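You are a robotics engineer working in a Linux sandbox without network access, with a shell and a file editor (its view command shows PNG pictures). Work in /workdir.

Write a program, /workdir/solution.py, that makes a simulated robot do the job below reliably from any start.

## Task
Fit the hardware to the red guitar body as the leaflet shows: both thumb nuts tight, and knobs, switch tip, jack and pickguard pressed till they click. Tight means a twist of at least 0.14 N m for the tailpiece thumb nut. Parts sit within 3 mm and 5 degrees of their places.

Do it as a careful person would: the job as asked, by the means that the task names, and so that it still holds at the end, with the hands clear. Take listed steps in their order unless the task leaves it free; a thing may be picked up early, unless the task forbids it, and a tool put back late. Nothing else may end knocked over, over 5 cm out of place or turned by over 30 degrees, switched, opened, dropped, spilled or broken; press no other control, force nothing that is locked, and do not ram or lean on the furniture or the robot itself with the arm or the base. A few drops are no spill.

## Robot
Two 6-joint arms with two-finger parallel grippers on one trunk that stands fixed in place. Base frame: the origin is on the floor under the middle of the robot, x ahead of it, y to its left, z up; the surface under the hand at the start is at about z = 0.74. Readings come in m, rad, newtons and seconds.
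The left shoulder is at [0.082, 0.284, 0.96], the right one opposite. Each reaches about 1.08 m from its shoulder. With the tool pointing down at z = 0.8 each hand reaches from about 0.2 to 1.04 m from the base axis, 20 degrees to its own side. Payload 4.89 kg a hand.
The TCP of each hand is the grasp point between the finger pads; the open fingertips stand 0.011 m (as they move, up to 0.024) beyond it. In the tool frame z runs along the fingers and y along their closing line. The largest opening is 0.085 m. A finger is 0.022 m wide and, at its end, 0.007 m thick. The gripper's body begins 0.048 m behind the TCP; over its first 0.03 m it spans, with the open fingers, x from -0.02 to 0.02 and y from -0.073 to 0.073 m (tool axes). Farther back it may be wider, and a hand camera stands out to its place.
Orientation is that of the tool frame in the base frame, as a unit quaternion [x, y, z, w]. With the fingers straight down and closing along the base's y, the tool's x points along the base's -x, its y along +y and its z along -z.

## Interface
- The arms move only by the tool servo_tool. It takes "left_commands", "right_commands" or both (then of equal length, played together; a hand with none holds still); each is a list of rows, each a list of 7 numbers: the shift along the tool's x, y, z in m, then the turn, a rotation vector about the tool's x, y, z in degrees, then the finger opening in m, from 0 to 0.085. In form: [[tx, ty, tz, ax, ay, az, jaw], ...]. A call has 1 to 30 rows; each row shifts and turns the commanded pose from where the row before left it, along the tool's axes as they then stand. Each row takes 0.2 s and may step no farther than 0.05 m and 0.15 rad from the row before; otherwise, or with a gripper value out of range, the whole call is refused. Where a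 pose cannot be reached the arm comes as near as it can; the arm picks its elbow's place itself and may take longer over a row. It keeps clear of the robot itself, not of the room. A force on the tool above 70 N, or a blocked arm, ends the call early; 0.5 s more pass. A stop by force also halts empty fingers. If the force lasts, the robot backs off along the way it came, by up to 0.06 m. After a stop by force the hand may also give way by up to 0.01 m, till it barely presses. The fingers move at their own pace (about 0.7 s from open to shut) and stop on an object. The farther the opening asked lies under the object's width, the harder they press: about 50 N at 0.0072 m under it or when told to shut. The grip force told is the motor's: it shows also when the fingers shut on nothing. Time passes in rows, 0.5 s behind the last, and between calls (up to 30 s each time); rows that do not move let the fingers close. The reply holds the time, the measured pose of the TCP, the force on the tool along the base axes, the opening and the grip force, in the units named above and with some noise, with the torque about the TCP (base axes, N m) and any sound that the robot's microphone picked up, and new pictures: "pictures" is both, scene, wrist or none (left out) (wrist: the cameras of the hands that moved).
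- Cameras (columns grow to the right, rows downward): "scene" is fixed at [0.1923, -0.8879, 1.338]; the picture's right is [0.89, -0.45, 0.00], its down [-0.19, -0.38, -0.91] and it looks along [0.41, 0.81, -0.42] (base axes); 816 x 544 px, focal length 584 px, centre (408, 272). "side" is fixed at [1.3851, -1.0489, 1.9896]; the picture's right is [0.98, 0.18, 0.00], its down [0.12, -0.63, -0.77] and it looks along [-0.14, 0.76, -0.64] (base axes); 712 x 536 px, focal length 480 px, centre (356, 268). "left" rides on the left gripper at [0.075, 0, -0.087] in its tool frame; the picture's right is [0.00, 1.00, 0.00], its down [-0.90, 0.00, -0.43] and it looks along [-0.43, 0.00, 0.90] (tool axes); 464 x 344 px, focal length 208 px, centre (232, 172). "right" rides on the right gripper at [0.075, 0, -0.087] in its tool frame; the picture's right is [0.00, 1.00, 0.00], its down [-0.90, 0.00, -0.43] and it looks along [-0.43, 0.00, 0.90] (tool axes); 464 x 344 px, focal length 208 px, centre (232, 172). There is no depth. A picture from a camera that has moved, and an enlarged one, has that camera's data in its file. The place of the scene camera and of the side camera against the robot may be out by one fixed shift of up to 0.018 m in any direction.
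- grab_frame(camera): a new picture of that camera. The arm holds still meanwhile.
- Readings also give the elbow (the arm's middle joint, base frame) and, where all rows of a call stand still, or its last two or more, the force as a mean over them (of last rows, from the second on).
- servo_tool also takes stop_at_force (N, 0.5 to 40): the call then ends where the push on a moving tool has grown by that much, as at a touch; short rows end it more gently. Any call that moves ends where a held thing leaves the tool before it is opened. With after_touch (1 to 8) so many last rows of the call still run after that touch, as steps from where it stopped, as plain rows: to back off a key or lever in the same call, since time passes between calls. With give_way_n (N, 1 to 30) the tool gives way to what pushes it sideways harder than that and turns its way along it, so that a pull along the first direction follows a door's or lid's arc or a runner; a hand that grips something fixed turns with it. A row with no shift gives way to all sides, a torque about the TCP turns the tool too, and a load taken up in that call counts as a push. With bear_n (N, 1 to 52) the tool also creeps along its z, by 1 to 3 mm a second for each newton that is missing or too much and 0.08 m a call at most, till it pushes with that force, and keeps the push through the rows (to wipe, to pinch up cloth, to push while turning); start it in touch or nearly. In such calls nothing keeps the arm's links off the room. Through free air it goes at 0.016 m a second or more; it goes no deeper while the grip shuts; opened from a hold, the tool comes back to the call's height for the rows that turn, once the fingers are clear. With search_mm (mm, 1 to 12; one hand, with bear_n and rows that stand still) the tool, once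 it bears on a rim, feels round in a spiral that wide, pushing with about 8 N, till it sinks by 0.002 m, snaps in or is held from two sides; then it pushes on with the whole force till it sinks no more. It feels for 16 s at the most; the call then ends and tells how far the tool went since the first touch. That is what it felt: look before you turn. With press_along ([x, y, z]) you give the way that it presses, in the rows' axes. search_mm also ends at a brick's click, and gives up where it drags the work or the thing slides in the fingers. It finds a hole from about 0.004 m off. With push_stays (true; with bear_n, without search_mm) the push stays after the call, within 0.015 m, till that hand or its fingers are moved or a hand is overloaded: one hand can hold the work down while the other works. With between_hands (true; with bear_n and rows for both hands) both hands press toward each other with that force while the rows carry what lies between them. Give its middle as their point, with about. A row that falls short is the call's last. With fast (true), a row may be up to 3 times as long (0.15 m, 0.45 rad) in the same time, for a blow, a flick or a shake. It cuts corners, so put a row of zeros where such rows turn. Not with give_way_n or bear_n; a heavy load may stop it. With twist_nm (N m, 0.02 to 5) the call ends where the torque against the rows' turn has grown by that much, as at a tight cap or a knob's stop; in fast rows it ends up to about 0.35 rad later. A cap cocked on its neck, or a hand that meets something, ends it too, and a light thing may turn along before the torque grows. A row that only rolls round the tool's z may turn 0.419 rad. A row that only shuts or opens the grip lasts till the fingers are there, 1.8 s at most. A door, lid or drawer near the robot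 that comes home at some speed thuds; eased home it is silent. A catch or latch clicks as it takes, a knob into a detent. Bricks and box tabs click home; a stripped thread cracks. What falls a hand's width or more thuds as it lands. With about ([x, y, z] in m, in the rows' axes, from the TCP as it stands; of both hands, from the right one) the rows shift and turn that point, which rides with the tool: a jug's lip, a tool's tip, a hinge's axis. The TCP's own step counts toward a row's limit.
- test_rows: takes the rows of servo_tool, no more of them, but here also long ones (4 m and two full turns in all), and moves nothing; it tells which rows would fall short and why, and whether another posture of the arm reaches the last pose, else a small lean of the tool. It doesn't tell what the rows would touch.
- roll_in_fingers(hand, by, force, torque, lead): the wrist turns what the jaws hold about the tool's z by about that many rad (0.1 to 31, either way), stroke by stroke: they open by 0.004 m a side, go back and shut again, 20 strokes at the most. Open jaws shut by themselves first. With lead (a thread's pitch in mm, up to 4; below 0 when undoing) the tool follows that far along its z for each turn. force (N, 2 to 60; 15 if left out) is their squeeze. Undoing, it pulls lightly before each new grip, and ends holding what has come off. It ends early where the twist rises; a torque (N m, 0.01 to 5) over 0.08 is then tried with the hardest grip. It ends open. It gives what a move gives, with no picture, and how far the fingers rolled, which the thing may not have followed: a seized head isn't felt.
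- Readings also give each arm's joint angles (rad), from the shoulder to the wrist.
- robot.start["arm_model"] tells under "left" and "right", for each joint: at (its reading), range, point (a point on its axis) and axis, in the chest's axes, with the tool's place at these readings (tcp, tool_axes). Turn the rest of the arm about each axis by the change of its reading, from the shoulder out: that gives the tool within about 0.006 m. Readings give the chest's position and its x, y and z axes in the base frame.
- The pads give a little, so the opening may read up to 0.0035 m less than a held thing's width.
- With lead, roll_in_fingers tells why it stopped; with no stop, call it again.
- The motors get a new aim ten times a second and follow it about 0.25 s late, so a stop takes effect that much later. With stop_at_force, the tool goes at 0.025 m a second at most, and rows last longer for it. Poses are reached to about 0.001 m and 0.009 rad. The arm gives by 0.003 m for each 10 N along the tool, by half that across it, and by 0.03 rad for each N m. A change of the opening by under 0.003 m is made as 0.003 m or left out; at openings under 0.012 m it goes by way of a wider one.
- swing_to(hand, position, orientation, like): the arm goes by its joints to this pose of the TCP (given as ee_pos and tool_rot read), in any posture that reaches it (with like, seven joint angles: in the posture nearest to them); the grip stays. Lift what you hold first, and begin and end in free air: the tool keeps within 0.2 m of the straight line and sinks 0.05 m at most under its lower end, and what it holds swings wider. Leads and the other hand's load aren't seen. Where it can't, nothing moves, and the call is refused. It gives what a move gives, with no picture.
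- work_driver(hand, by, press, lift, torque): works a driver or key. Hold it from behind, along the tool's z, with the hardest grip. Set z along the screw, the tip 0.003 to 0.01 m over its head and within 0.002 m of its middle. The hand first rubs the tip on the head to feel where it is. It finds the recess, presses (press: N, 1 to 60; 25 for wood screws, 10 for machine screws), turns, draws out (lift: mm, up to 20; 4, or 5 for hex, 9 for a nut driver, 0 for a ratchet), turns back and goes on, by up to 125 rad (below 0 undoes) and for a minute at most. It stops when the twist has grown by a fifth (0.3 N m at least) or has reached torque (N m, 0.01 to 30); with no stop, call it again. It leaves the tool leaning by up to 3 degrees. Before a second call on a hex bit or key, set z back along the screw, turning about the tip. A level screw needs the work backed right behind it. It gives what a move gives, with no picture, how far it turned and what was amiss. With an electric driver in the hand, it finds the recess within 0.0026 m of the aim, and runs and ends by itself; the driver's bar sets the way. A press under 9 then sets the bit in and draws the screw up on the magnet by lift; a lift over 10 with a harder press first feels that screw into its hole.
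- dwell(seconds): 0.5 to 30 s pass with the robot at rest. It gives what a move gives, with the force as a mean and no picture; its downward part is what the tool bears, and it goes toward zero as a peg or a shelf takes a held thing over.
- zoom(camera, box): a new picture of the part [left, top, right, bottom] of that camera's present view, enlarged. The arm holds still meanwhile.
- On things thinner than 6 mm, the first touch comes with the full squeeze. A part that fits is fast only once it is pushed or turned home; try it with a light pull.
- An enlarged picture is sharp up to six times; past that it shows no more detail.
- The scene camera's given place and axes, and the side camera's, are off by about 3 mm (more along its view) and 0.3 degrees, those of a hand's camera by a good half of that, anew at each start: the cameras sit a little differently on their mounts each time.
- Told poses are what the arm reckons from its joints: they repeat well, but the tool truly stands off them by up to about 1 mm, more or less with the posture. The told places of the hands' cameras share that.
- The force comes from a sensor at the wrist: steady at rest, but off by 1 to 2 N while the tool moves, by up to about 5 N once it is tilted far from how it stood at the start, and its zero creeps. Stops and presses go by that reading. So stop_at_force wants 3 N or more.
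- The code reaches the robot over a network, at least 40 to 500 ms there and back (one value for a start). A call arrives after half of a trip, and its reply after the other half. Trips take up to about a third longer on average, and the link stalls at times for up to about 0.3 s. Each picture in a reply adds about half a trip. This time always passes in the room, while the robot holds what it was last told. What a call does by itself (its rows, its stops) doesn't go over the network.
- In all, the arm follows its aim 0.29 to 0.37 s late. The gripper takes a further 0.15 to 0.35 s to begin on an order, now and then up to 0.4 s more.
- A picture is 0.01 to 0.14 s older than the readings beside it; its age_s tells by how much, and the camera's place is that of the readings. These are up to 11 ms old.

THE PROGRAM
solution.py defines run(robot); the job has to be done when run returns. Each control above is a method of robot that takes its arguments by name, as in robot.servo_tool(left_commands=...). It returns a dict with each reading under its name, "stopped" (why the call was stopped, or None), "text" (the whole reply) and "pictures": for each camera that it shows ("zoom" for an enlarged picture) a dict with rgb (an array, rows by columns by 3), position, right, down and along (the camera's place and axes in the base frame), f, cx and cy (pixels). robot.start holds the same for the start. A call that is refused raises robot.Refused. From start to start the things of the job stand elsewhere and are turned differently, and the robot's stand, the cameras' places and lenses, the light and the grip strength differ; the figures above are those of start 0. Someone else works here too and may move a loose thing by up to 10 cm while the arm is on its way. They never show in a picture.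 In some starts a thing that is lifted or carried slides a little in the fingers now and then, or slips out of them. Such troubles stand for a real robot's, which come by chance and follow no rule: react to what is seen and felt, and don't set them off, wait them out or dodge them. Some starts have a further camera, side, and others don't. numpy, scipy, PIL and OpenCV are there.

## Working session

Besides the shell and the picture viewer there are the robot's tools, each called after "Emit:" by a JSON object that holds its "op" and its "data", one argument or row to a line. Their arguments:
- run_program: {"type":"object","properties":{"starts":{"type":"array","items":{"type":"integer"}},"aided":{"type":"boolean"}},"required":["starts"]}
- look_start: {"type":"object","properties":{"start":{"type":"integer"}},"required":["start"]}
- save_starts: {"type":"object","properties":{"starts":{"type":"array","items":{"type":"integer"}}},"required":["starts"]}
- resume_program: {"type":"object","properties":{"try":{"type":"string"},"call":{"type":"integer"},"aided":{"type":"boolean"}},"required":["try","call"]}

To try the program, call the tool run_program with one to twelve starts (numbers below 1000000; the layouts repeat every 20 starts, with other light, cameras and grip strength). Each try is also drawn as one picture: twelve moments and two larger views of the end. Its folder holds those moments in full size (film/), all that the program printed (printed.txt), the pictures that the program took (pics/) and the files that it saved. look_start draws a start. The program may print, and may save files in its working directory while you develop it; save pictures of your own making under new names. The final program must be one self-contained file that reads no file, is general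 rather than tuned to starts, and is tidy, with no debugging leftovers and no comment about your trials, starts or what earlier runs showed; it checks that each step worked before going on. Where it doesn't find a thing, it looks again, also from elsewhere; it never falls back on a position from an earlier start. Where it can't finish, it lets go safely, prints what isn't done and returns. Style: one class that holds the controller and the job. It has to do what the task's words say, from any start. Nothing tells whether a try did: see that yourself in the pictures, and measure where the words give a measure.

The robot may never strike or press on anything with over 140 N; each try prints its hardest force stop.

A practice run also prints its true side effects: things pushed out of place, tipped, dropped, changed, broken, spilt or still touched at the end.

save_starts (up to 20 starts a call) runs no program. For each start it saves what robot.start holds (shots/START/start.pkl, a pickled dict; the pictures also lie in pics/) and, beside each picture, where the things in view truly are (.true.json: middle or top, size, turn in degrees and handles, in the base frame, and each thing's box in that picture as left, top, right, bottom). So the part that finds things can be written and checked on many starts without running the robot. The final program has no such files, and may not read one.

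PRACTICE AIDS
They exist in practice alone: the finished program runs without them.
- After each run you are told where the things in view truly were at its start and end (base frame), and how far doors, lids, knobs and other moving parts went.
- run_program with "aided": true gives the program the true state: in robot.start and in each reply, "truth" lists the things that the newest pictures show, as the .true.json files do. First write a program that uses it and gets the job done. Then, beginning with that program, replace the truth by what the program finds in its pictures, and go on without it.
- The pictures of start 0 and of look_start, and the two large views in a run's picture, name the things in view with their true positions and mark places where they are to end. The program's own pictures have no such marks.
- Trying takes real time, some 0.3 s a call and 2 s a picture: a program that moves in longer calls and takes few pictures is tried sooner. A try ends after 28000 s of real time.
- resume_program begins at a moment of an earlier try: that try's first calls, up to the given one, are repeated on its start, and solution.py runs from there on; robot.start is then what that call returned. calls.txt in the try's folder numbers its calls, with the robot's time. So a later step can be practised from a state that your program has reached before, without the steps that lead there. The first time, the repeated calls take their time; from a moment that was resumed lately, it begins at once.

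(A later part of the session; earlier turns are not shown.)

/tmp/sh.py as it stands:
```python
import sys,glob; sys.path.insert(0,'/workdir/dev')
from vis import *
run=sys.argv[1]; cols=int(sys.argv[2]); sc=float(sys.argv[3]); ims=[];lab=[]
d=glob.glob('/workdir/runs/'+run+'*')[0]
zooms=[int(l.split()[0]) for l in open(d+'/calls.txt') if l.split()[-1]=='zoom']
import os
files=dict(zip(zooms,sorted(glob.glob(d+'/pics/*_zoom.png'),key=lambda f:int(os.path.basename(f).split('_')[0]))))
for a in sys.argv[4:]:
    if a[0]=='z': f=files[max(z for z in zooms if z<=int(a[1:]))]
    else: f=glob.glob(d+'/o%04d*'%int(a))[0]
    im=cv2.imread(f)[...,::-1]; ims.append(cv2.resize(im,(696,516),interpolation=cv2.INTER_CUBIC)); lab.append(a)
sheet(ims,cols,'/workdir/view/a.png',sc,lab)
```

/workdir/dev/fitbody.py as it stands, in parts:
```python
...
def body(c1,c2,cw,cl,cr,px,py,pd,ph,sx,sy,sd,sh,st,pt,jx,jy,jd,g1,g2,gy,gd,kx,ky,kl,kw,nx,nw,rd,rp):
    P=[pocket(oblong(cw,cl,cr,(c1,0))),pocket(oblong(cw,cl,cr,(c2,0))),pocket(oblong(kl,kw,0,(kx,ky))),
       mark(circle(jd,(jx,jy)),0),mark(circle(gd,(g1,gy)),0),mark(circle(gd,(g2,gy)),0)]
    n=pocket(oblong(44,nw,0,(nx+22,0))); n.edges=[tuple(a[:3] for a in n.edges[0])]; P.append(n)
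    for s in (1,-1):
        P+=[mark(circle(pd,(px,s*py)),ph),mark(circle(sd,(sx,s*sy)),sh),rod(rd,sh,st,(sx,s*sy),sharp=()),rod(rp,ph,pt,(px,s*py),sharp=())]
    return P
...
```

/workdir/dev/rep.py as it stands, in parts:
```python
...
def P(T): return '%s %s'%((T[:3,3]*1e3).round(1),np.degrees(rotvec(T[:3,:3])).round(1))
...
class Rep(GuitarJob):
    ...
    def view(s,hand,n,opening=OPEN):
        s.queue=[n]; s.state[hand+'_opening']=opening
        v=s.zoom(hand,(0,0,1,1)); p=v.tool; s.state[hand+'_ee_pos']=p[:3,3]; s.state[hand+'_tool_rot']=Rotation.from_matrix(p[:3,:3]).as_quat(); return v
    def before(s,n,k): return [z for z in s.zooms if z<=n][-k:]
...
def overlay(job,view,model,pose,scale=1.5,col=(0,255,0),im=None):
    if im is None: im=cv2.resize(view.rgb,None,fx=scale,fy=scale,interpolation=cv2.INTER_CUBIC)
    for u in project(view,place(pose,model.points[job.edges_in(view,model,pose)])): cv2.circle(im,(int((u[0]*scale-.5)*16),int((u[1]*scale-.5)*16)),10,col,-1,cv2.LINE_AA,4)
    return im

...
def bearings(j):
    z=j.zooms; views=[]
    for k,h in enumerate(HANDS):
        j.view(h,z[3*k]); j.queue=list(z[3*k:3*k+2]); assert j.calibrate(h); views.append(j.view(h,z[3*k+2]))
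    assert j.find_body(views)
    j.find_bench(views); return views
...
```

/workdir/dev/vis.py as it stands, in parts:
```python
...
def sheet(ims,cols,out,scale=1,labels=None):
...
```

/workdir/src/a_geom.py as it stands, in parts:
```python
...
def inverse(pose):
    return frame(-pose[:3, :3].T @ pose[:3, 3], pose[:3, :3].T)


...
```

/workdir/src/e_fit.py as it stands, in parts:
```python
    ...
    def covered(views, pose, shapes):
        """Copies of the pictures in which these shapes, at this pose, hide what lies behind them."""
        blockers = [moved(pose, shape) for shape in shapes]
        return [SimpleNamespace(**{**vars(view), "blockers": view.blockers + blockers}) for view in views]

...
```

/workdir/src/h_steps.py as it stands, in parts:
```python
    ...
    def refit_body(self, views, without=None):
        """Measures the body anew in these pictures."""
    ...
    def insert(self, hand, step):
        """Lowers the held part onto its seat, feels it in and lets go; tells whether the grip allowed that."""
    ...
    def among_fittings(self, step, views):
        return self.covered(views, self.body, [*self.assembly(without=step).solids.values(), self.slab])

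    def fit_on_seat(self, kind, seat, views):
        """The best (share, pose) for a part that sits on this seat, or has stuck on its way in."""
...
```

View /workdir/view/a.png

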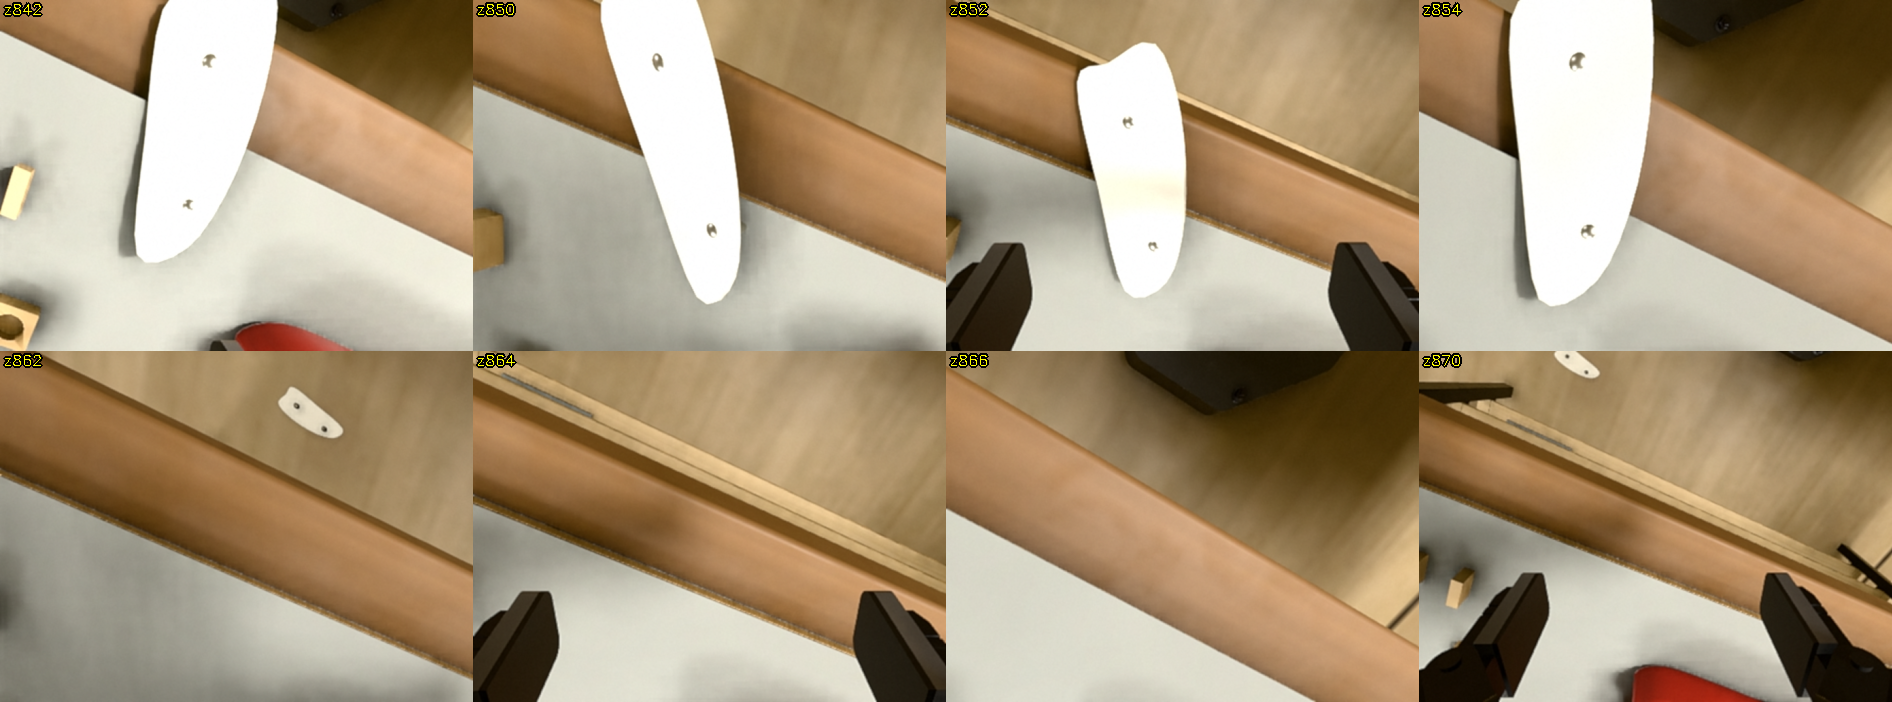

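```bash
cd /workdir && awk '$1>=240 && $1<760' runs/030_start400/calls.txt | awk '{printf "%s%s ", $1, ($4=="zoom"?"z":($4=="servo_tool"?"":"["$4" "$2"]"))}' | fold -w 220
```

```text
240 241 242 243 244 245z 246z 247 248z 249z 250 251z 252z 253 254z 255 256z 257 258z 259 260 261z 262 263 264 265 266 267 268 269 270 271 272 273z 274 275 276 277 278 279z 280z 281z 282 283 284 285 286 287[roll_in_finger
s 459.4] 288[roll_in_fingers 502.1] 289[roll_in_fingers 552.7] 290[roll_in_fingers 577.6] 291 292 293 294z 295z 296 297z 298z 299 300z 301z 302 303z 304 305z 306 307z 308 309 310z 311 312 313 314 315 316 317 318 319 320 
321 322z 323 324 325 326 327 328 329z 330 331 332 333 334z 335 336z 337 338z 339 340 341z 342 343 344 345 346 347 348 349 350 351 352 353z 354 355 356 357 358 359z 360z 361z 362 363 364 365 366 367[roll_in_fingers 748.8]
 368[roll_in_fingers 790.9] 369[roll_in_fingers 841.5] 370[roll_in_fingers 892.8] 371[roll_in_fingers 950.6] 372 373 374 375z 376z 377 378z 379z 380 381z 382z 383 384 385 386 387 388 389[roll_in_fingers 1024.8] 390[roll_
in_fingers 1067.5] 391[roll_in_fingers 1118.1] 392[roll_in_fingers 1169.3] 393[roll_in_fingers 1221.0] 394 395 396 397z 398z 399 400z 401z 402 403z 404z 405 406 407 408 409 410 411[roll_in_fingers 1294.4] 412[roll_in_fin
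gers 1337.1] 413[roll_in_fingers 1387.3] 414[roll_in_fingers 1427.1] 415[roll_in_fingers 1429.3] 416 417 418 419z 420z 421 422z 423z 424 425z 426z 427 428 429 430 431 432 433[roll_in_fingers 1504.4] 434[roll_in_fingers 1
546.8] 435[roll_in_fingers 1597.1] 436[roll_in_fingers 1647.9] 437[roll_in_fingers 1699.6] 438 439 440 441z 442z 443 444z 445z 446 447z 448z 449 450z 451 452z 453 454z 455 456 457z 458 459 460 461 462 463 464 465 466 467
 468 469z 470 471 472 473 474 475z 476z 477z 478 479 480 481 482 483[roll_in_fingers 1810.5] 484[roll_in_fingers 1852.9] 485[roll_in_fingers 1903.8] 486[roll_in_fingers 1955.1] 487[roll_in_fingers 2006.9] 488 489 490 491
z 492z 493 494z 495z 496 497z 498z 499 500 501 502 503 504 505[roll_in_fingers 2081.1] 506[roll_in_fingers 2123.9] 507[roll_in_fingers 2175.2] 508[roll_in_fingers 2226.1] 509[roll_in_fingers 2278.5] 510 511 512 513z 514z
 515 516z 517z 518 519z 520z 521 522 523 524 525 526 527[roll_in_fingers 2352.0] 528[roll_in_fingers 2395.0] 529[roll_in_fingers 2445.3] 530[roll_in_fingers 2496.3] 531[roll_in_fingers 2548.4] 532 533 534 535z 536z 537 5
38z 539z 540 541z 542z 543 544 545 546 547 548 549[roll_in_fingers 2621.7] 550[roll_in_fingers 2664.7] 551[roll_in_fingers 2714.7] 552[roll_in_fingers 2766.2] 553[roll_in_fingers 2818.1] 554 555 556 557z 558z 559 560z 56
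1z 562 563z 564z 565 566z 567 568z 569 570z 571 572 573z 574 575 576 577 578 579 580 581 582 583 584 585z 586 587 588 589 590 591z 592z 593z 594 595 596 597 598 599[roll_in_fingers 2929.4] 600[roll_in_fingers 2972.4] 601
[roll_in_fingers 3023.0] 602[roll_in_fingers 3073.7] 603[roll_in_fingers 3125.9] 604 605 606 607z 608z 609 610z 611z 612 613z 614z 615 616 617 618 619 620 621[roll_in_fingers 3200.6] 622[roll_in_fingers 3243.3] 623[roll_
in_fingers 3293.9] 624[roll_in_fingers 3344.8] 625[roll_in_fingers 3396.7] 626 627 628 629z 630z 631 632z 633z 634 635z 636z 637 638 639 640 641 642 643[roll_in_fingers 3469.6] 644[roll_in_fingers 3512.7] 645[roll_in_fin
gers 3563.0] 646[roll_in_fingers 3613.6] 647[roll_in_fingers 3665.2] 648 649 650 651z 652z 653 654z 655z 656 657z 658z 659 660 661 662 663 664 665[roll_in_fingers 3737.9] 666[roll_in_fingers 3780.6] 667[roll_in_fingers 3
831.6] 668[roll_in_fingers 3882.3] 669[roll_in_fingers 3934.2] 670 671 672 673z 674z 675 676z 677z 678 679z 680z 681 682z 683 684z 685 686z 687 688 689z 690 691 692 693 694 695 696 697 698 699 700 701z 702 703 704 705 70
6 707z 708z 709z 710 711 712 713 714 715[roll_in_fingers 4045.5] 716[roll_in_fingers 4088.2] 717[roll_in_fingers 4139.1] 718[roll_in_fingers 4189.8] 719[roll_in_fingers 4241.1] 720 721 722 723z 724z 725 726z 727z 728 729
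z 730z 731 732 733 734 735 736 737[roll_in_fingers 4314.3] 738[roll_in_fingers 4357.0] 739[roll_in_fingers 4407.3] 740[roll_in_fingers 4458.2] 741[roll_in_fingers 4510.4] 742 743 744 745z 746z 747 748z 749z 750 751z 752z
 753 754 755 756 757 758 759[roll_in_fingers 4583.1] 
```

Emit:
{"op": "save_starts", "data": {
  "starts": [400,403,408,413,415,417,418,419]
}}

```text
shots/400: start.pkl, pics/000_scene.true.json, pics/000_right.true.json, pics/000_left.true.json, pics/000_side.true.json
shots/403: start.pkl, pics/000_scene.true.json, pics/000_right.true.json, pics/000_left.true.json, pics/000_side.true.json
shots/408: start.pkl, pics/000_scene.true.json, pics/000_right.true.json, pics/000_left.true.json, pics/000_side.true.json
shots/413: start.pkl, pics/000_scene.true.json, pics/000_right.true.json, pics/000_left.true.json, pics/000_side.true.json
shots/415: start.pkl, pics/000_scene.true.json, pics/000_right.true.json, pics/000_left.true.json, pics/000_side.true.json
shots/417: start.pkl, pics/000_scene.true.json, pics/000_right.true.json, pics/000_left.true.json, pics/000_side.true.json
shots/418: start.pkl, pics/000_scene.true.json, pics/000_right.true.json, pics/000_left.true.json, pics/000_side.true.json
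shots/419: start.pkl, pics/000_scene.true.json, pics/000_right.true.json, pics/000_left.true.json, pics/000_side.true.json
```

```bash
cd /workdir && python3 /tmp/sh.py 030_start400 4 0.68 z256 z261 z273 z281 z305 z310 z322 z336 z338 z341 z353 z361 z376 z379 z382 z401
```

```text
(no output)
```

View /workdir/view/a.png

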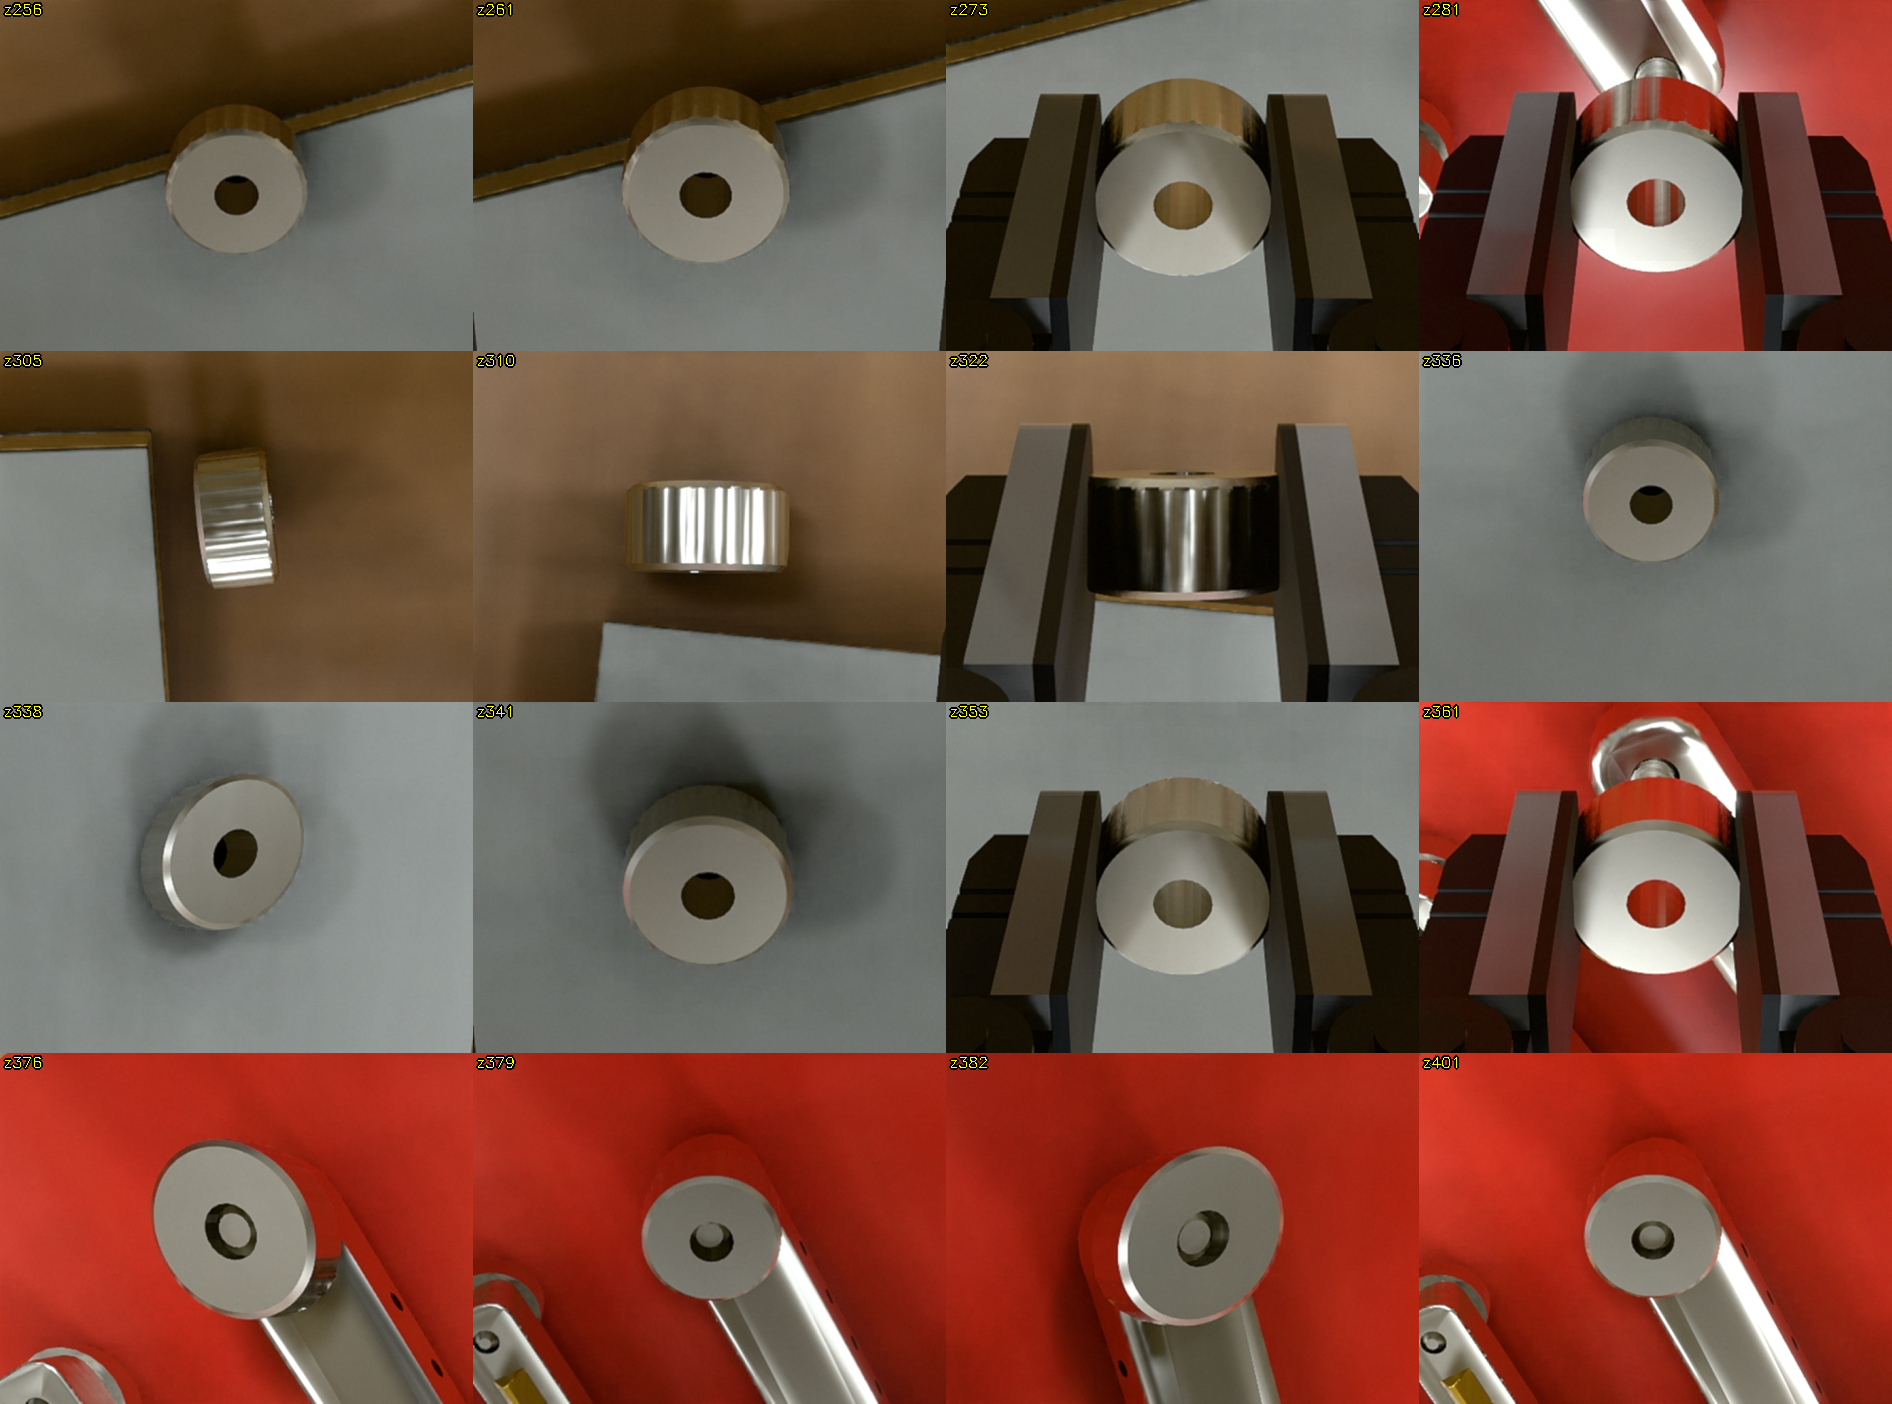

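```bash
cd /workdir && cat > /tmp/n1.py <<'EOF'
import sys; sys.path.insert(0,'/workdir/dev')
from rep import *
j=Rep('030_start400'); bearings(j); print(P(j.body))
for s in j.steps[:4]: s.fitted=s.seat
ims=[];lab=[]
for k,n in ((4,301),(5,382),(5,404),(5,426),(5,448),(5,498),(5,520)):
    st=j.steps[k]; st.placed=st.seat
    views=[j.view('left',z) for z in j.before(n,6)]
    j.refit_body(j.covered(views[::2], j.body @ st.placed, st.kind.model.solids.values()), without=st)
    vs=j.among_fittings(st,views[1::2]); sh,pose=j.fit_on_seat(st.kind,j.body@st.placed,vs)
    print(n,'%.2f'%sh,P(inverse(j.body)@pose),'body',P(j.body))
    if k==4: st.fitted=inverse(j.body)@pose
    if n in (301,382,426):
        ims+=[overlay(j,v,st.kind.model,pose) for v in vs]; lab+=[str(n)]*3
sheet(ims,3,'/workdir/view/a.png',0.85,lab)
EOF
OMP_NUM_THREADS=1 python3 /tmp/n1.py
```

```text
[735.4   0.7 786.9] [  0.2   0.1 -90. ]
301 0.75 [-88.2  40.9  19.5] [-0.1 -0.1 -0.2] body [734.4   1.  787.6] [  0.    0.  -90.1]
382 0.68 [-88.3 -40.7  19.2] [ 0.3 -0.  -0.6] body [734.    1.5 787.5] [  0.    0.1 -90.2]
404 0.66 [-88.6 -41.6  19.6] [0.1 0.1 0.5] body [734.    1.4 787.3] [  0.1   0.  -90.3]
426 0.70 [-88.7 -40.8  19.4] [ 0.2  0.1 -0.5] body [733.1   5.3 787.6] [  0.    0.  -90.6]
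448 0.67 [-88.2 -41.5  19.4] [ 0.2 -0.1 -0.8] body [733.    5.4 787.5] [  0.    0.  -90.6]
498 0.64 [-88.8 -41.2  19.3] [ 0.1 -0.  -0.3] body [732.9   5.4 787.6] [  0.    0.1 -90.6]
520 0.71 [-88.4 -40.9  19.3] [ 0.2  0.  -0.1] body [733.    5.5 787.5] [  0.    0.1 -90.6]
```

View /workdir/view/a.png

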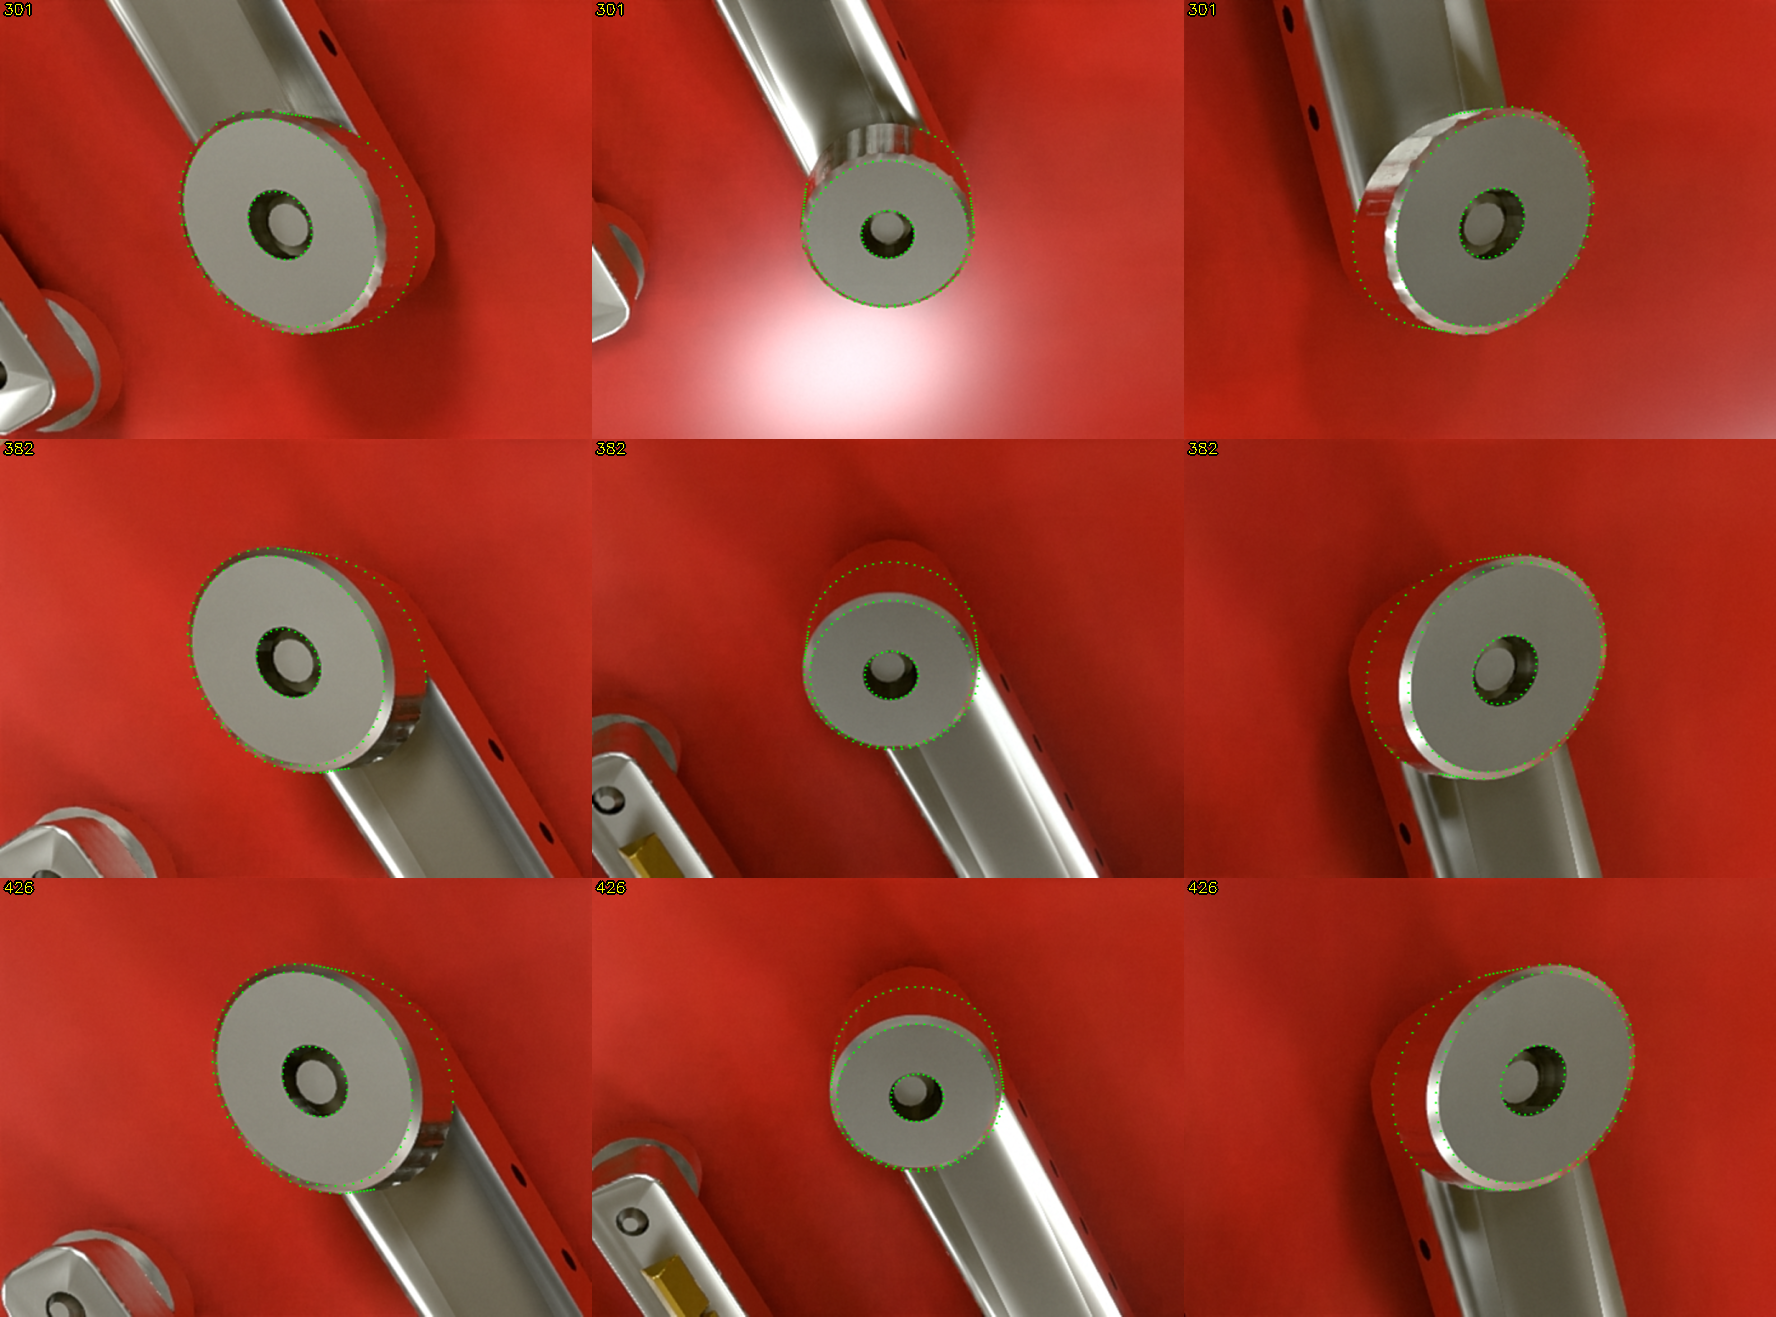

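```bash
cd /workdir && grep -h "roll_in" runs/028_start22[13]/log.txt | cut -c1-420 | head -24; grep -h "roll_in" runs/0[12]*/log.txt | sed -e 's/^[^>]*> //' -e 's/-\?[0-9][0-9.]*/N/g' | sort | uniq -c | sort -rn | cut -c1-400
cat > solution.py <<'EOF'
def run(robot):
    print(robot.start['left_ee_pos'], robot.start['left_force'])
    for k in range(7):
        r = robot.roll_in_fingers(hand='left', by=12, force=15, torque=0.2, lead=1.0)
        print(k, r['clock'], r['left_ee_pos'], r['left_force'], r['left_torque'], r['left_opening'], [l for l in r['text'].split('\n') if not l.startswith(('left','right','chest','clock'))])
EOF
```

```text
[298 479s]   > roll_in_fingers fingers rolled: 12.008 | strokes: 6
[299 521s]   > roll_in_fingers fingers rolled: 12.008 | strokes: 5
[300 573s]   > roll_in_fingers fingers rolled: 12.008 | strokes: 5
[301 598s]   > roll_in_fingers fingers rolled: 1.92 | strokes: 3 | stopped: the twist at the wrist rose to the torque asked for
[347 711s]   > roll_in_fingers fingers rolled: 12.008 | strokes: 6
[348 755s]   > roll_in_fingers fingers rolled: 12.008 | strokes: 5
[349 807s]   > roll_in_fingers fingers rolled: 12.008 | strokes: 5
[350 831s]   > roll_in_fingers fingers rolled: 1.431 | strokes: 3 | stopped: the twist at the wrist rose to the torque asked for
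[391 638s]   > roll_in_fingers fingers rolled: 12.008 | strokes: 6
[392 682s]   > roll_in_fingers fingers rolled: 12.008 | strokes: 5
[393 732s]   > roll_in_fingers fingers rolled: 12.008 | strokes: 5
[394 758s]   > roll_in_fingers fingers rolled: 1.955 | strokes: 3 | stopped: the twist at the wrist rose to the torque asked for
[471 933s]   > roll_in_fingers fingers rolled: 12.008 | strokes: 6
[472 975s]   > roll_in_fingers fingers rolled: 12.008 | strokes: 5
[473 1026s]   > roll_in_fingers fingers rolled: 12.008 | strokes: 5
[474 1052s]   > roll_in_fingers fingers rolled: 1.937 | strokes: 3 | stopped: the twist at the wrist rose to the torque asked for
    214 roll_in_fingers fingers rolled: N | strokes: N
     71 roll_in_fingers fingers rolled: N | strokes: N | stopped: the twist at the wrist rose to the torque asked for
      6 roll_in_fingers head pan, tilt: [N, N] | fingers rolled: N | strokes: N
      4 roll_in_fingers fingers rolled: N | strokes: N | stopped: the jaws are shut, and hold nothing
      2 roll_in_fingers head pan, tilt: [N, N] | fingers rolled: N | strokes: N | stopped: the twist at the wrist rose to the torque asked for
      1 roll_in_fingers fingers rolled: N | strokes: N | stopped: the grip shut on nothing
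```

Emit:
{"op": "resume_program", "data": {
  "try": "030_start400",
  "call": 366,
  "aided": true
}}

```text
start 400: the program ran to its end; ended at 955 s after 7 calls; force stops 0; side effects: eg nut1 is still touched; picture: runs/032_start400/film.png
truly, at the start (base frame, m): cream bar pickup middle [0.781, 0.289, 0.761], turned 77.0 degrees; black bar pickup middle [0.912, 0.309, 0.757], turned 129.0 degrees; six-saddle bridge middle [0.568, 0.178, 0.755], turned 157.0 degrees; stop tailpiece middle [0.73, 0.373, 0.754], turned -145.0 degrees; control plate middle [0.83, -0.325, 0.764], turned -90.0 degrees; amber control knob middle [0.913, -0.309, 0.748], turned -95.0 degrees; amber control knob middle [0.786, -0.301, 0.757], turned 148.0 degrees; amber control knob middle [0.671, -0.26, 0.757], turned 97.0 degrees; tailpiece thumb nut middle [0.557, 0.262, 0.754], turned -99.0 degrees; tailpiece thumb nut middle [0.567, 0.403, 0.75], turned -175.0 degrees; switch tip middle [0.542, -0.395, 0.746], turned 133.0 degrees; output jack cup middle [0.577, -0.167, 0.762], turned 95.0 degrees; raised pickguard middle [0.659, -0.422, 0.753], turned -55.0 degrees; guitar work board middle [0.715, -0.01, 0.752], turned -90.0 degrees; half-size guitar body middle [0.734, -0.005, 0.779], turned -90.0 degrees; blue patch plug middle [0.805, 0.432, 0.747], turned -90.0 degrees
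truly, at the end (base frame, m): cream bar pickup middle [0.735, -0.084, 0.784], turned 90.0 degrees; black bar pickup middle [0.734, 0.006, 0.784], turned 90.0 degrees; six-saddle bridge middle [0.735, 0.046, 0.798], turned -90.0 degrees; stop tailpiece middle [0.734, 0.09, 0.795], turned -90.0 degrees; control plate middle [0.83, -0.325, 0.764], turned -90.0 degrees; amber control knob middle [0.913, -0.309, 0.748], turned -95.0 degrees; amber control knob middle [0.786, -0.301, 0.757], turned 148.0 degrees; amber control knob middle [0.671, -0.26, 0.757], turned 97.0 degrees; tailpiece thumb nut middle [0.775, 0.09, 0.806], turned -118.0 degrees; tailpiece thumb nut middle [0.693, 0.09, 0.806], turned 30.0 degrees; switch tip middle [0.542, -0.395, 0.746], turned 133.0 degrees; output jack cup middle [0.577, -0.167, 0.762], turned 95.0 degrees; raised pickguard middle [0.66, -0.422, 0.753], turned -55.0 degrees; half-size guitar body middle [0.733, -0.003, 0.779], turned -90.0 degrees; guitar work board middle [0.715, -0.01, 0.752], turned -90.0 degrees; guitar hardware leaflet middle [1.033, 0.012, 0.873], turned -86.0 degrees
[0.6934, 0.0877, 0.8258] [-0.4, 0.1, 1.0]
0 748.8 [0.6933, 0.0883, 0.8277] [-0.9, 0.3, 0.0] [-0.08, -0.13, -0.03] 0.0292 ['fingers rolled: 12.008', 'strokes: 6']
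1 790.9 [0.6944, 0.0888, 0.8292] [-0.6, -0.2, -0.2] [-0.01, -0.06, -0.03] 0.0292 ['fingers rolled: 12.008', 'strokes: 5']
2 841.7 [0.6935, 0.0877, 0.831] [-0.2, -0.5, -0.3] [0.05, 0.0, -0.04] 0.0292 ['fingers rolled: 12.008', 'strokes: 5']
3 893.0 [0.6934, 0.0882, 0.8322] [-0.6, -0.1, -0.3] [0.0, -0.07, -0.05] 0.0292 ['fingers rolled: 12.008', 'strokes: 5']
4 952.0 [0.6938, 0.0878, 0.8376] [-0.9, -0.2, 2.6] [0.04, -0.08, -0.06] 0.0 ['fingers rolled: 10.996', 'strokes: 5', 'stopped: the grip shut on nothing']
5 952.6 [0.6935, 0.0884, 0.8359] [-0.8, -0.2, 0.6] [-0.01, -0.09, -0.06] 0.0 ['fingers rolled: 0.0', 'strokes: 0', 'stopped: the grip shut on nothing']
6 954.8 [0.6936, 0.0884, 0.8359] [-0.5, 0.1, -0.1] [-0.03, -0.04, -0.06] 0.0 ['fingers rolled: 0.0', 'strokes: 0', 'stopped: the jaws are shut, and hold nothing']
```

```bash
cd /workdir && for r in 028_start221 028_start223 028_start231 023_start200 023_start202; do grep -B7 "screwed" runs/$r/log.txt | grep -E "over|felt|screwed" | cut -c1-120; done; echo; grep -h -B8 screwed runs/0[12]*/log.txt | grep -E "felt" | sed 's/.*felt \[//; s/\].*//' | awk '{print $3}' | sort -n | tr '\n' ' '; echo; grep -h screwed runs/0[12]*/log.txt | sed 's/.*screwed \[//; s/\].*//' | awk '{print $3}' | sort -n | tr '\n' ' '; echo; grep -l "hold nothing" runs/*/log.txt
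```

```text
[296 425s]     over [-0.3  1.2 10.2] F [ 0.3  0.2 -0.1] w 20.8
[297 427s]     felt [-0.1 -0.3  5.2] F [0.5 0.2 0.2] w 20.8
[301 598s]     screwed [-0.  -0.3  0.5] F [0.9 0.3 0.6] w 31.4
[345 658s]     over [-0.1  0.6  9.3] F [1.1 0.6 0.3] w 20.5
[346 660s]     felt [-0.2  0.2  5.4] F [ 0.6 -0.3  1.5] w 19.5
[350 831s]     screwed [-0.3  0.5 -0.5] F [1.2 0.3 0.7] w 29.0
[389 585s]     over [-0.5  0.8 10.1] F [0.9 0.  0. ] w 20.9
[390 587s]     felt [-0.2  0.6  5.4] F [ 0.9 -0.4  0.8] w 20.9
[394 758s]     screwed [ 0.6  0.5 -0.1] F [ 0.9 -0.1 -0.4] w 29.6
[469 880s]     over [-0.3  0.  11. ] F [ 0.9 -0.1 -0.3] w 19.8
[470 882s]     felt [-0.2  0.1  5. ] F [ 0.7 -0.1  0.9] w 19.8
[474 1052s]     screwed [-0.9  0.1  0.4] F [1.2 0.  0.4] w 29.6
[287 511s]     over [ 0.1  0.5 10.6] F [ 0.2 -0.9 -0.1] w 20.8
[288 513s]     felt [-0.1  0.5  5.9] F [-0.1 -0.4 -0.8] w 20.8
[292 685s]     screwed [ 0.1 -0.1  0.6] F [ 0.8 -0.5  0.1] w 29.6
[368 828s]     over [ 0.3  0.4 10. ] F [ 0.3  0.1 -0.4] w 20.8
[369 830s]     felt [0.2 0.1 5.5] F [ 0.4 -0.3  0.4] w 20.8
[373 1001s]     screwed [-0.7  0.6  1.3] F [ 0.6 -0.4 -0.3] w 29.6
[294 411s]     over [-0.4  0.7 10.3] F [ 0.3 -0.4 -0.7] w 19.2
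[295 413s]     felt [-0.2  0.   5.5] F [-0.1 -1.  -0.1] w 19.2
[299 584s]     screwed [-1.4  0.8  1.5] F [ 0.  -0.5  0.2] w 29.7
[375 704s]     over [-0.1 -0.1 10. ] F [ 0.2 -0.6  0.3] w 20.3
[376 706s]     felt [-0.7 -0.1  5.3] F [-1.1 -0.7  0.9] w 20.3
[380 875s]     screwed [-0.5  0.   2.2] F [0.2 0.  0.5] w 29.7
[288 405s]     over [ 0.4 -0.4 10.3] F [-0.2  0.1  0. ] w 19.6
[289 406s]     felt [ 0.2 -0.6  6.5] F [-1.4  0.2  0. ] w 19.6
[293 573s]     screwed [-0.6 -0.2 -0.5] F [-0.9 -0.3  0.2] w 29.6
[501 833s]     over [ 0.4  0.5 10.8] F [-1.  -0.9 -0.2] w 19.6
[502 835s]     felt [0.2 0.5 5.9] F [-0.7 -1.   0.3] w 19.6
[506 1000s]     screwed [-0.9  0.5  0.6] F [-0.7 -0.9  0.1] w 30.0

-0.7 0. 4.7 5. 5. 5.1 5.2 5.2 5.2 5.3 5.3 5.3 5.3 5.4 5.4 5.4 5.4 5.4 5.4 5.5 5.5 5.5 5.5 5.5 5.5 5.5 5.6 5.6 5.6 5.6 5.6 5.6 5.6 5.7 5.7 5.7 5.7 5.8 5.8 5.8 5.8 5.8 5.9 5.9 5.9 5.9 5.9 5.9 5.9 5.9 5.9 6. 6. 6. 6. 6.1 6.3 6.4 6.5 6.6 7.9 
-5.4 -3.3 -2. -1.4 -0.9 -0.7 -0.6 -0.5 -0.5 -0.5 -0.5 -0.5 -0.4 -0.4 -0.3 -0.3 -0.1 -0.1 -0.1 -0. 0.1 0.1 0.2 0.2 0.3 0.4 0.4 0.4 0.5 0.5 0.5 0.5 0.5 0.5 0.6 0.6 0.8 1. 1.1 1.1 1.2 1.3 1.3 1.3 1.4 1.4 1.4 1.5 1.5 1.5 1.7 1.9 2.2 2.4 2.4 2.5 2.6 2.7 2.8 3. 6.8 
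runs/028_start227/log.txt
```

```bash
cd /workdir && grep -B3 -A6 -E "felt \[ *-?[0-9.]+ +-?[0-9.]+ +(-0.7|0\. |0\.)\]" runs/0[12]*/log.txt | grep -B9 screwed | cut -c1-170 | head -40; cat > solution.py <<'EOF'
def run(robot):
    r = robot.grab_frame(camera='left')
    for t in r['truth']:
        if 'nut' in t['name'] or 'tail' in t['name']: print(t)
EOF
```

```text
runs/018_start169/log.txt-[256 413s]   last look 0.75
--
runs/019_start187/log.txt-[148 215s]     let go F [-0.5  0.6  0. ] w 29.5 sprang [0. 0. 0.]
runs/019_start187/log.txt-[158 225s]   body 0.82 [-0.3 -0.1  0. ] [0.  0.  0.1]
runs/019_start187/log.txt-[158 225s] EXAM thumb nut ok share 0.72 aside 0.3 above 5.0 lean 0.1  | truth d [-0.5  0.4 -0.7] tilt 0
runs/019_start187/log.txt:[164 238s]     felt [ 0.7 -0.6  0. ] F [ 0.3  0.5 -0.6] w 31.1
runs/019_start187/log.txt-[165 291s]   > roll_in_fingers fingers rolled: 12.008 | strokes: 6
runs/019_start187/log.txt-[166 335s]   > roll_in_fingers fingers rolled: 12.008 | strokes: 5
runs/019_start187/log.txt-[167 401s]   > roll_in_fingers fingers rolled: 10.856 | strokes: 7 | stopped: the twist at the wrist rose to the torque asked for
runs/019_start187/log.txt-[167 401s]     screwed [ 0.2 -0.2 -3.3] F [ 0.6  0.  -0.7] w 29.5
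--
--
runs/019_start197/log.txt-[148 214s]     let go F [0.2 0.1 0. ] w 30.4 sprang [0. 0. 0.]
runs/019_start197/log.txt-[158 223s]   body 0.81 [ 0.2 -0.1 -0.1] [ 0.1  0.  -0.1]
runs/019_start197/log.txt-[158 223s] EXAM thumb nut ok share 0.74 aside 0.1 above 5.4 lean 0.2  | truth d [-0.7 -0.7  0.6] tilt 0
runs/019_start197/log.txt:[164 235s]     felt [-0.8  0.8 -0.7] F [-0.3 -0.4 -0.1] w 31.2
runs/019_start197/log.txt-[165 287s]   > roll_in_fingers fingers rolled: 12.008 | strokes: 6
runs/019_start197/log.txt-[166 329s]   > roll_in_fingers fingers rolled: 12.008 | strokes: 5
runs/019_start197/log.txt-[167 379s]   > roll_in_fingers fingers rolled: 12.008 | strokes: 5
runs/019_start197/log.txt-[168 402s]   > roll_in_fingers fingers rolled: 1.449 | strokes: 3 | stopped: the twist at the wrist rose to the torque asked for
runs/019_start197/log.txt-[168 402s]     screwed [ 0.5  0.1 -5.4] F [0. 0. 0.] w 29.6
```

Emit:
{"op": "resume_program", "data": {
  "try": "030_start400",
  "call": 366,
  "aided": true
}}

```text
start 400: the program ran to its end; ended at 698 s after 1 calls; force stops 0; side effects: eg nut1 is still touched; picture: runs/033_start400/film.png
truly, at the start (base frame, m): cream bar pickup middle [0.781, 0.289, 0.761], turned 77.0 degrees; black bar pickup middle [0.912, 0.309, 0.757], turned 129.0 degrees; six-saddle bridge middle [0.568, 0.178, 0.755], turned 157.0 degrees; stop tailpiece middle [0.73, 0.373, 0.754], turned -145.0 degrees; control plate middle [0.83, -0.325, 0.764], turned -90.0 degrees; amber control knob middle [0.913, -0.309, 0.748], turned -95.0 degrees; amber control knob middle [0.786, -0.301, 0.757], turned 148.0 degrees; amber control knob middle [0.671, -0.26, 0.757], turned 97.0 degrees; tailpiece thumb nut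 middle [0.557, 0.262, 0.754], turned -99.0 degrees; tailpiece thumb nut middle [0.567, 0.403, 0.75], turned -175.0 degrees; switch tip middle [0.542, -0.395, 0.746], turned 133.0 degrees; output jack cup middle [0.577, -0.167, 0.762], turned 95.0 degrees; raised pickguard middle [0.659, -0.422, 0.753], turned -55.0 degrees; guitar work board middle [0.715, -0.01, 0.752], turned -90.0 degrees; half-size guitar body middle [0.734, -0.005, 0.779], turned -90.0 degrees; blue patch plug middle [0.805, 0.432, 0.747], turned -90.0 degrees
truly, at the end (base frame, m): cream bar pickup middle [0.735, -0.085, 0.784], turned 90.0 degrees; black bar pickup middle [0.734, 0.005, 0.784], turned 90.0 degrees; six-saddle bridge middle [0.735, 0.045, 0.798], turned -90.0 degrees; stop tailpiece middle [0.734, 0.089, 0.795], turned -90.0 degrees; control plate middle [0.83, -0.325, 0.764], turned -90.0 degrees; amber control knob middle [0.913, -0.309, 0.748], turned -95.0 degrees; amber control knob middle [0.786, -0.301, 0.757], turned 148.0 degrees; amber control knob middle [0.671, -0.26, 0.757], turned 97.0 degrees; tailpiece thumb nut middle [0.776, 0.089, 0.806], turned -118.0 degrees; tailpiece thumb nut middle [0.693, 0.088, 0.807], turned 170.0 degrees; switch tip middle [0.542, -0.395, 0.746], turned 133.0 degrees; output jack cup middle [0.577, -0.167, 0.762], turned 95.0 degrees; raised pickguard middle [0.66, -0.422, 0.753], turned -55.0 degrees; half-size guitar body middle [0.734, -0.004, 0.779], turned -90.0 degrees; guitar work board middle [0.715, -0.01, 0.752], turned -90.0 degrees; guitar hardware leaflet middle [1.033, 0.012, 0.873], turned -86.0 degrees
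{'name': 'stop tailpiece', 'centre': [0.734, 0.089, 0.795], 'size': [0.018, 0.1, 0.011], 'yaw': -90.0, 'tilt': 0, 'foot_top_z': [0.79, 0.801]}
{'name': 'tailpiece thumb nut', 'centre': [0.776, 0.089, 0.806], 'size': [0.021, 0.021, 0.011], 'yaw': -118.0, 'tilt': 0, 'foot_top_z': [0.801, 0.812]}
{'name': 'tailpiece thumb nut', 'centre': [0.693, 0.088, 0.807], 'size': [0.021, 0.021, 0.011], 'yaw': 170.0, 'tilt': 179, 'foot_top_z': [0.801, 0.812]}
```

```bash
cd /workdir && cat > /tmp/sh2.py <<'EOF'
import sys,glob,os; sys.path.insert(0,'/workdir/dev')
from vis import *
cols=int(sys.argv[1]); ims=[];lab=[]
for a in sys.argv[2:]:
    run,z,*c=a.split(':'); d=glob.glob('/workdir/runs/'+run+'*')[0]
    zooms=[int(l.split()[0]) for l in open(d+'/calls.txt') if l.split()[-1]=='zoom']
    files=dict(zip(zooms,sorted(glob.glob(d+'/pics/*_zoom.png'),key=lambda f:int(os.path.basename(f).split('_')[0]))))
    im=cv2.imread(files[max(k for k in zooms if k<=int(z))])[...,::-1]; h,w=im.shape[:2]; r=int(c[0]) if c else 120
    ims.append(cv2.resize(im[h//2-r:h//2+r,w//2-r:w//2+r],(600,600),interpolation=cv2.INTER_CUBIC)); lab.append(a)
sheet(ims,cols,'/workdir/view/a.png',0.78,lab)
EOF
R=030_start400; python3 /tmp/sh2.py 4 $R:254 $R:256 $R:258 $R:273 $R:334 $R:336 $R:338 $R:353 $R:303 $R:305 $R:307 $R:322
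```

```text
(no output)
```

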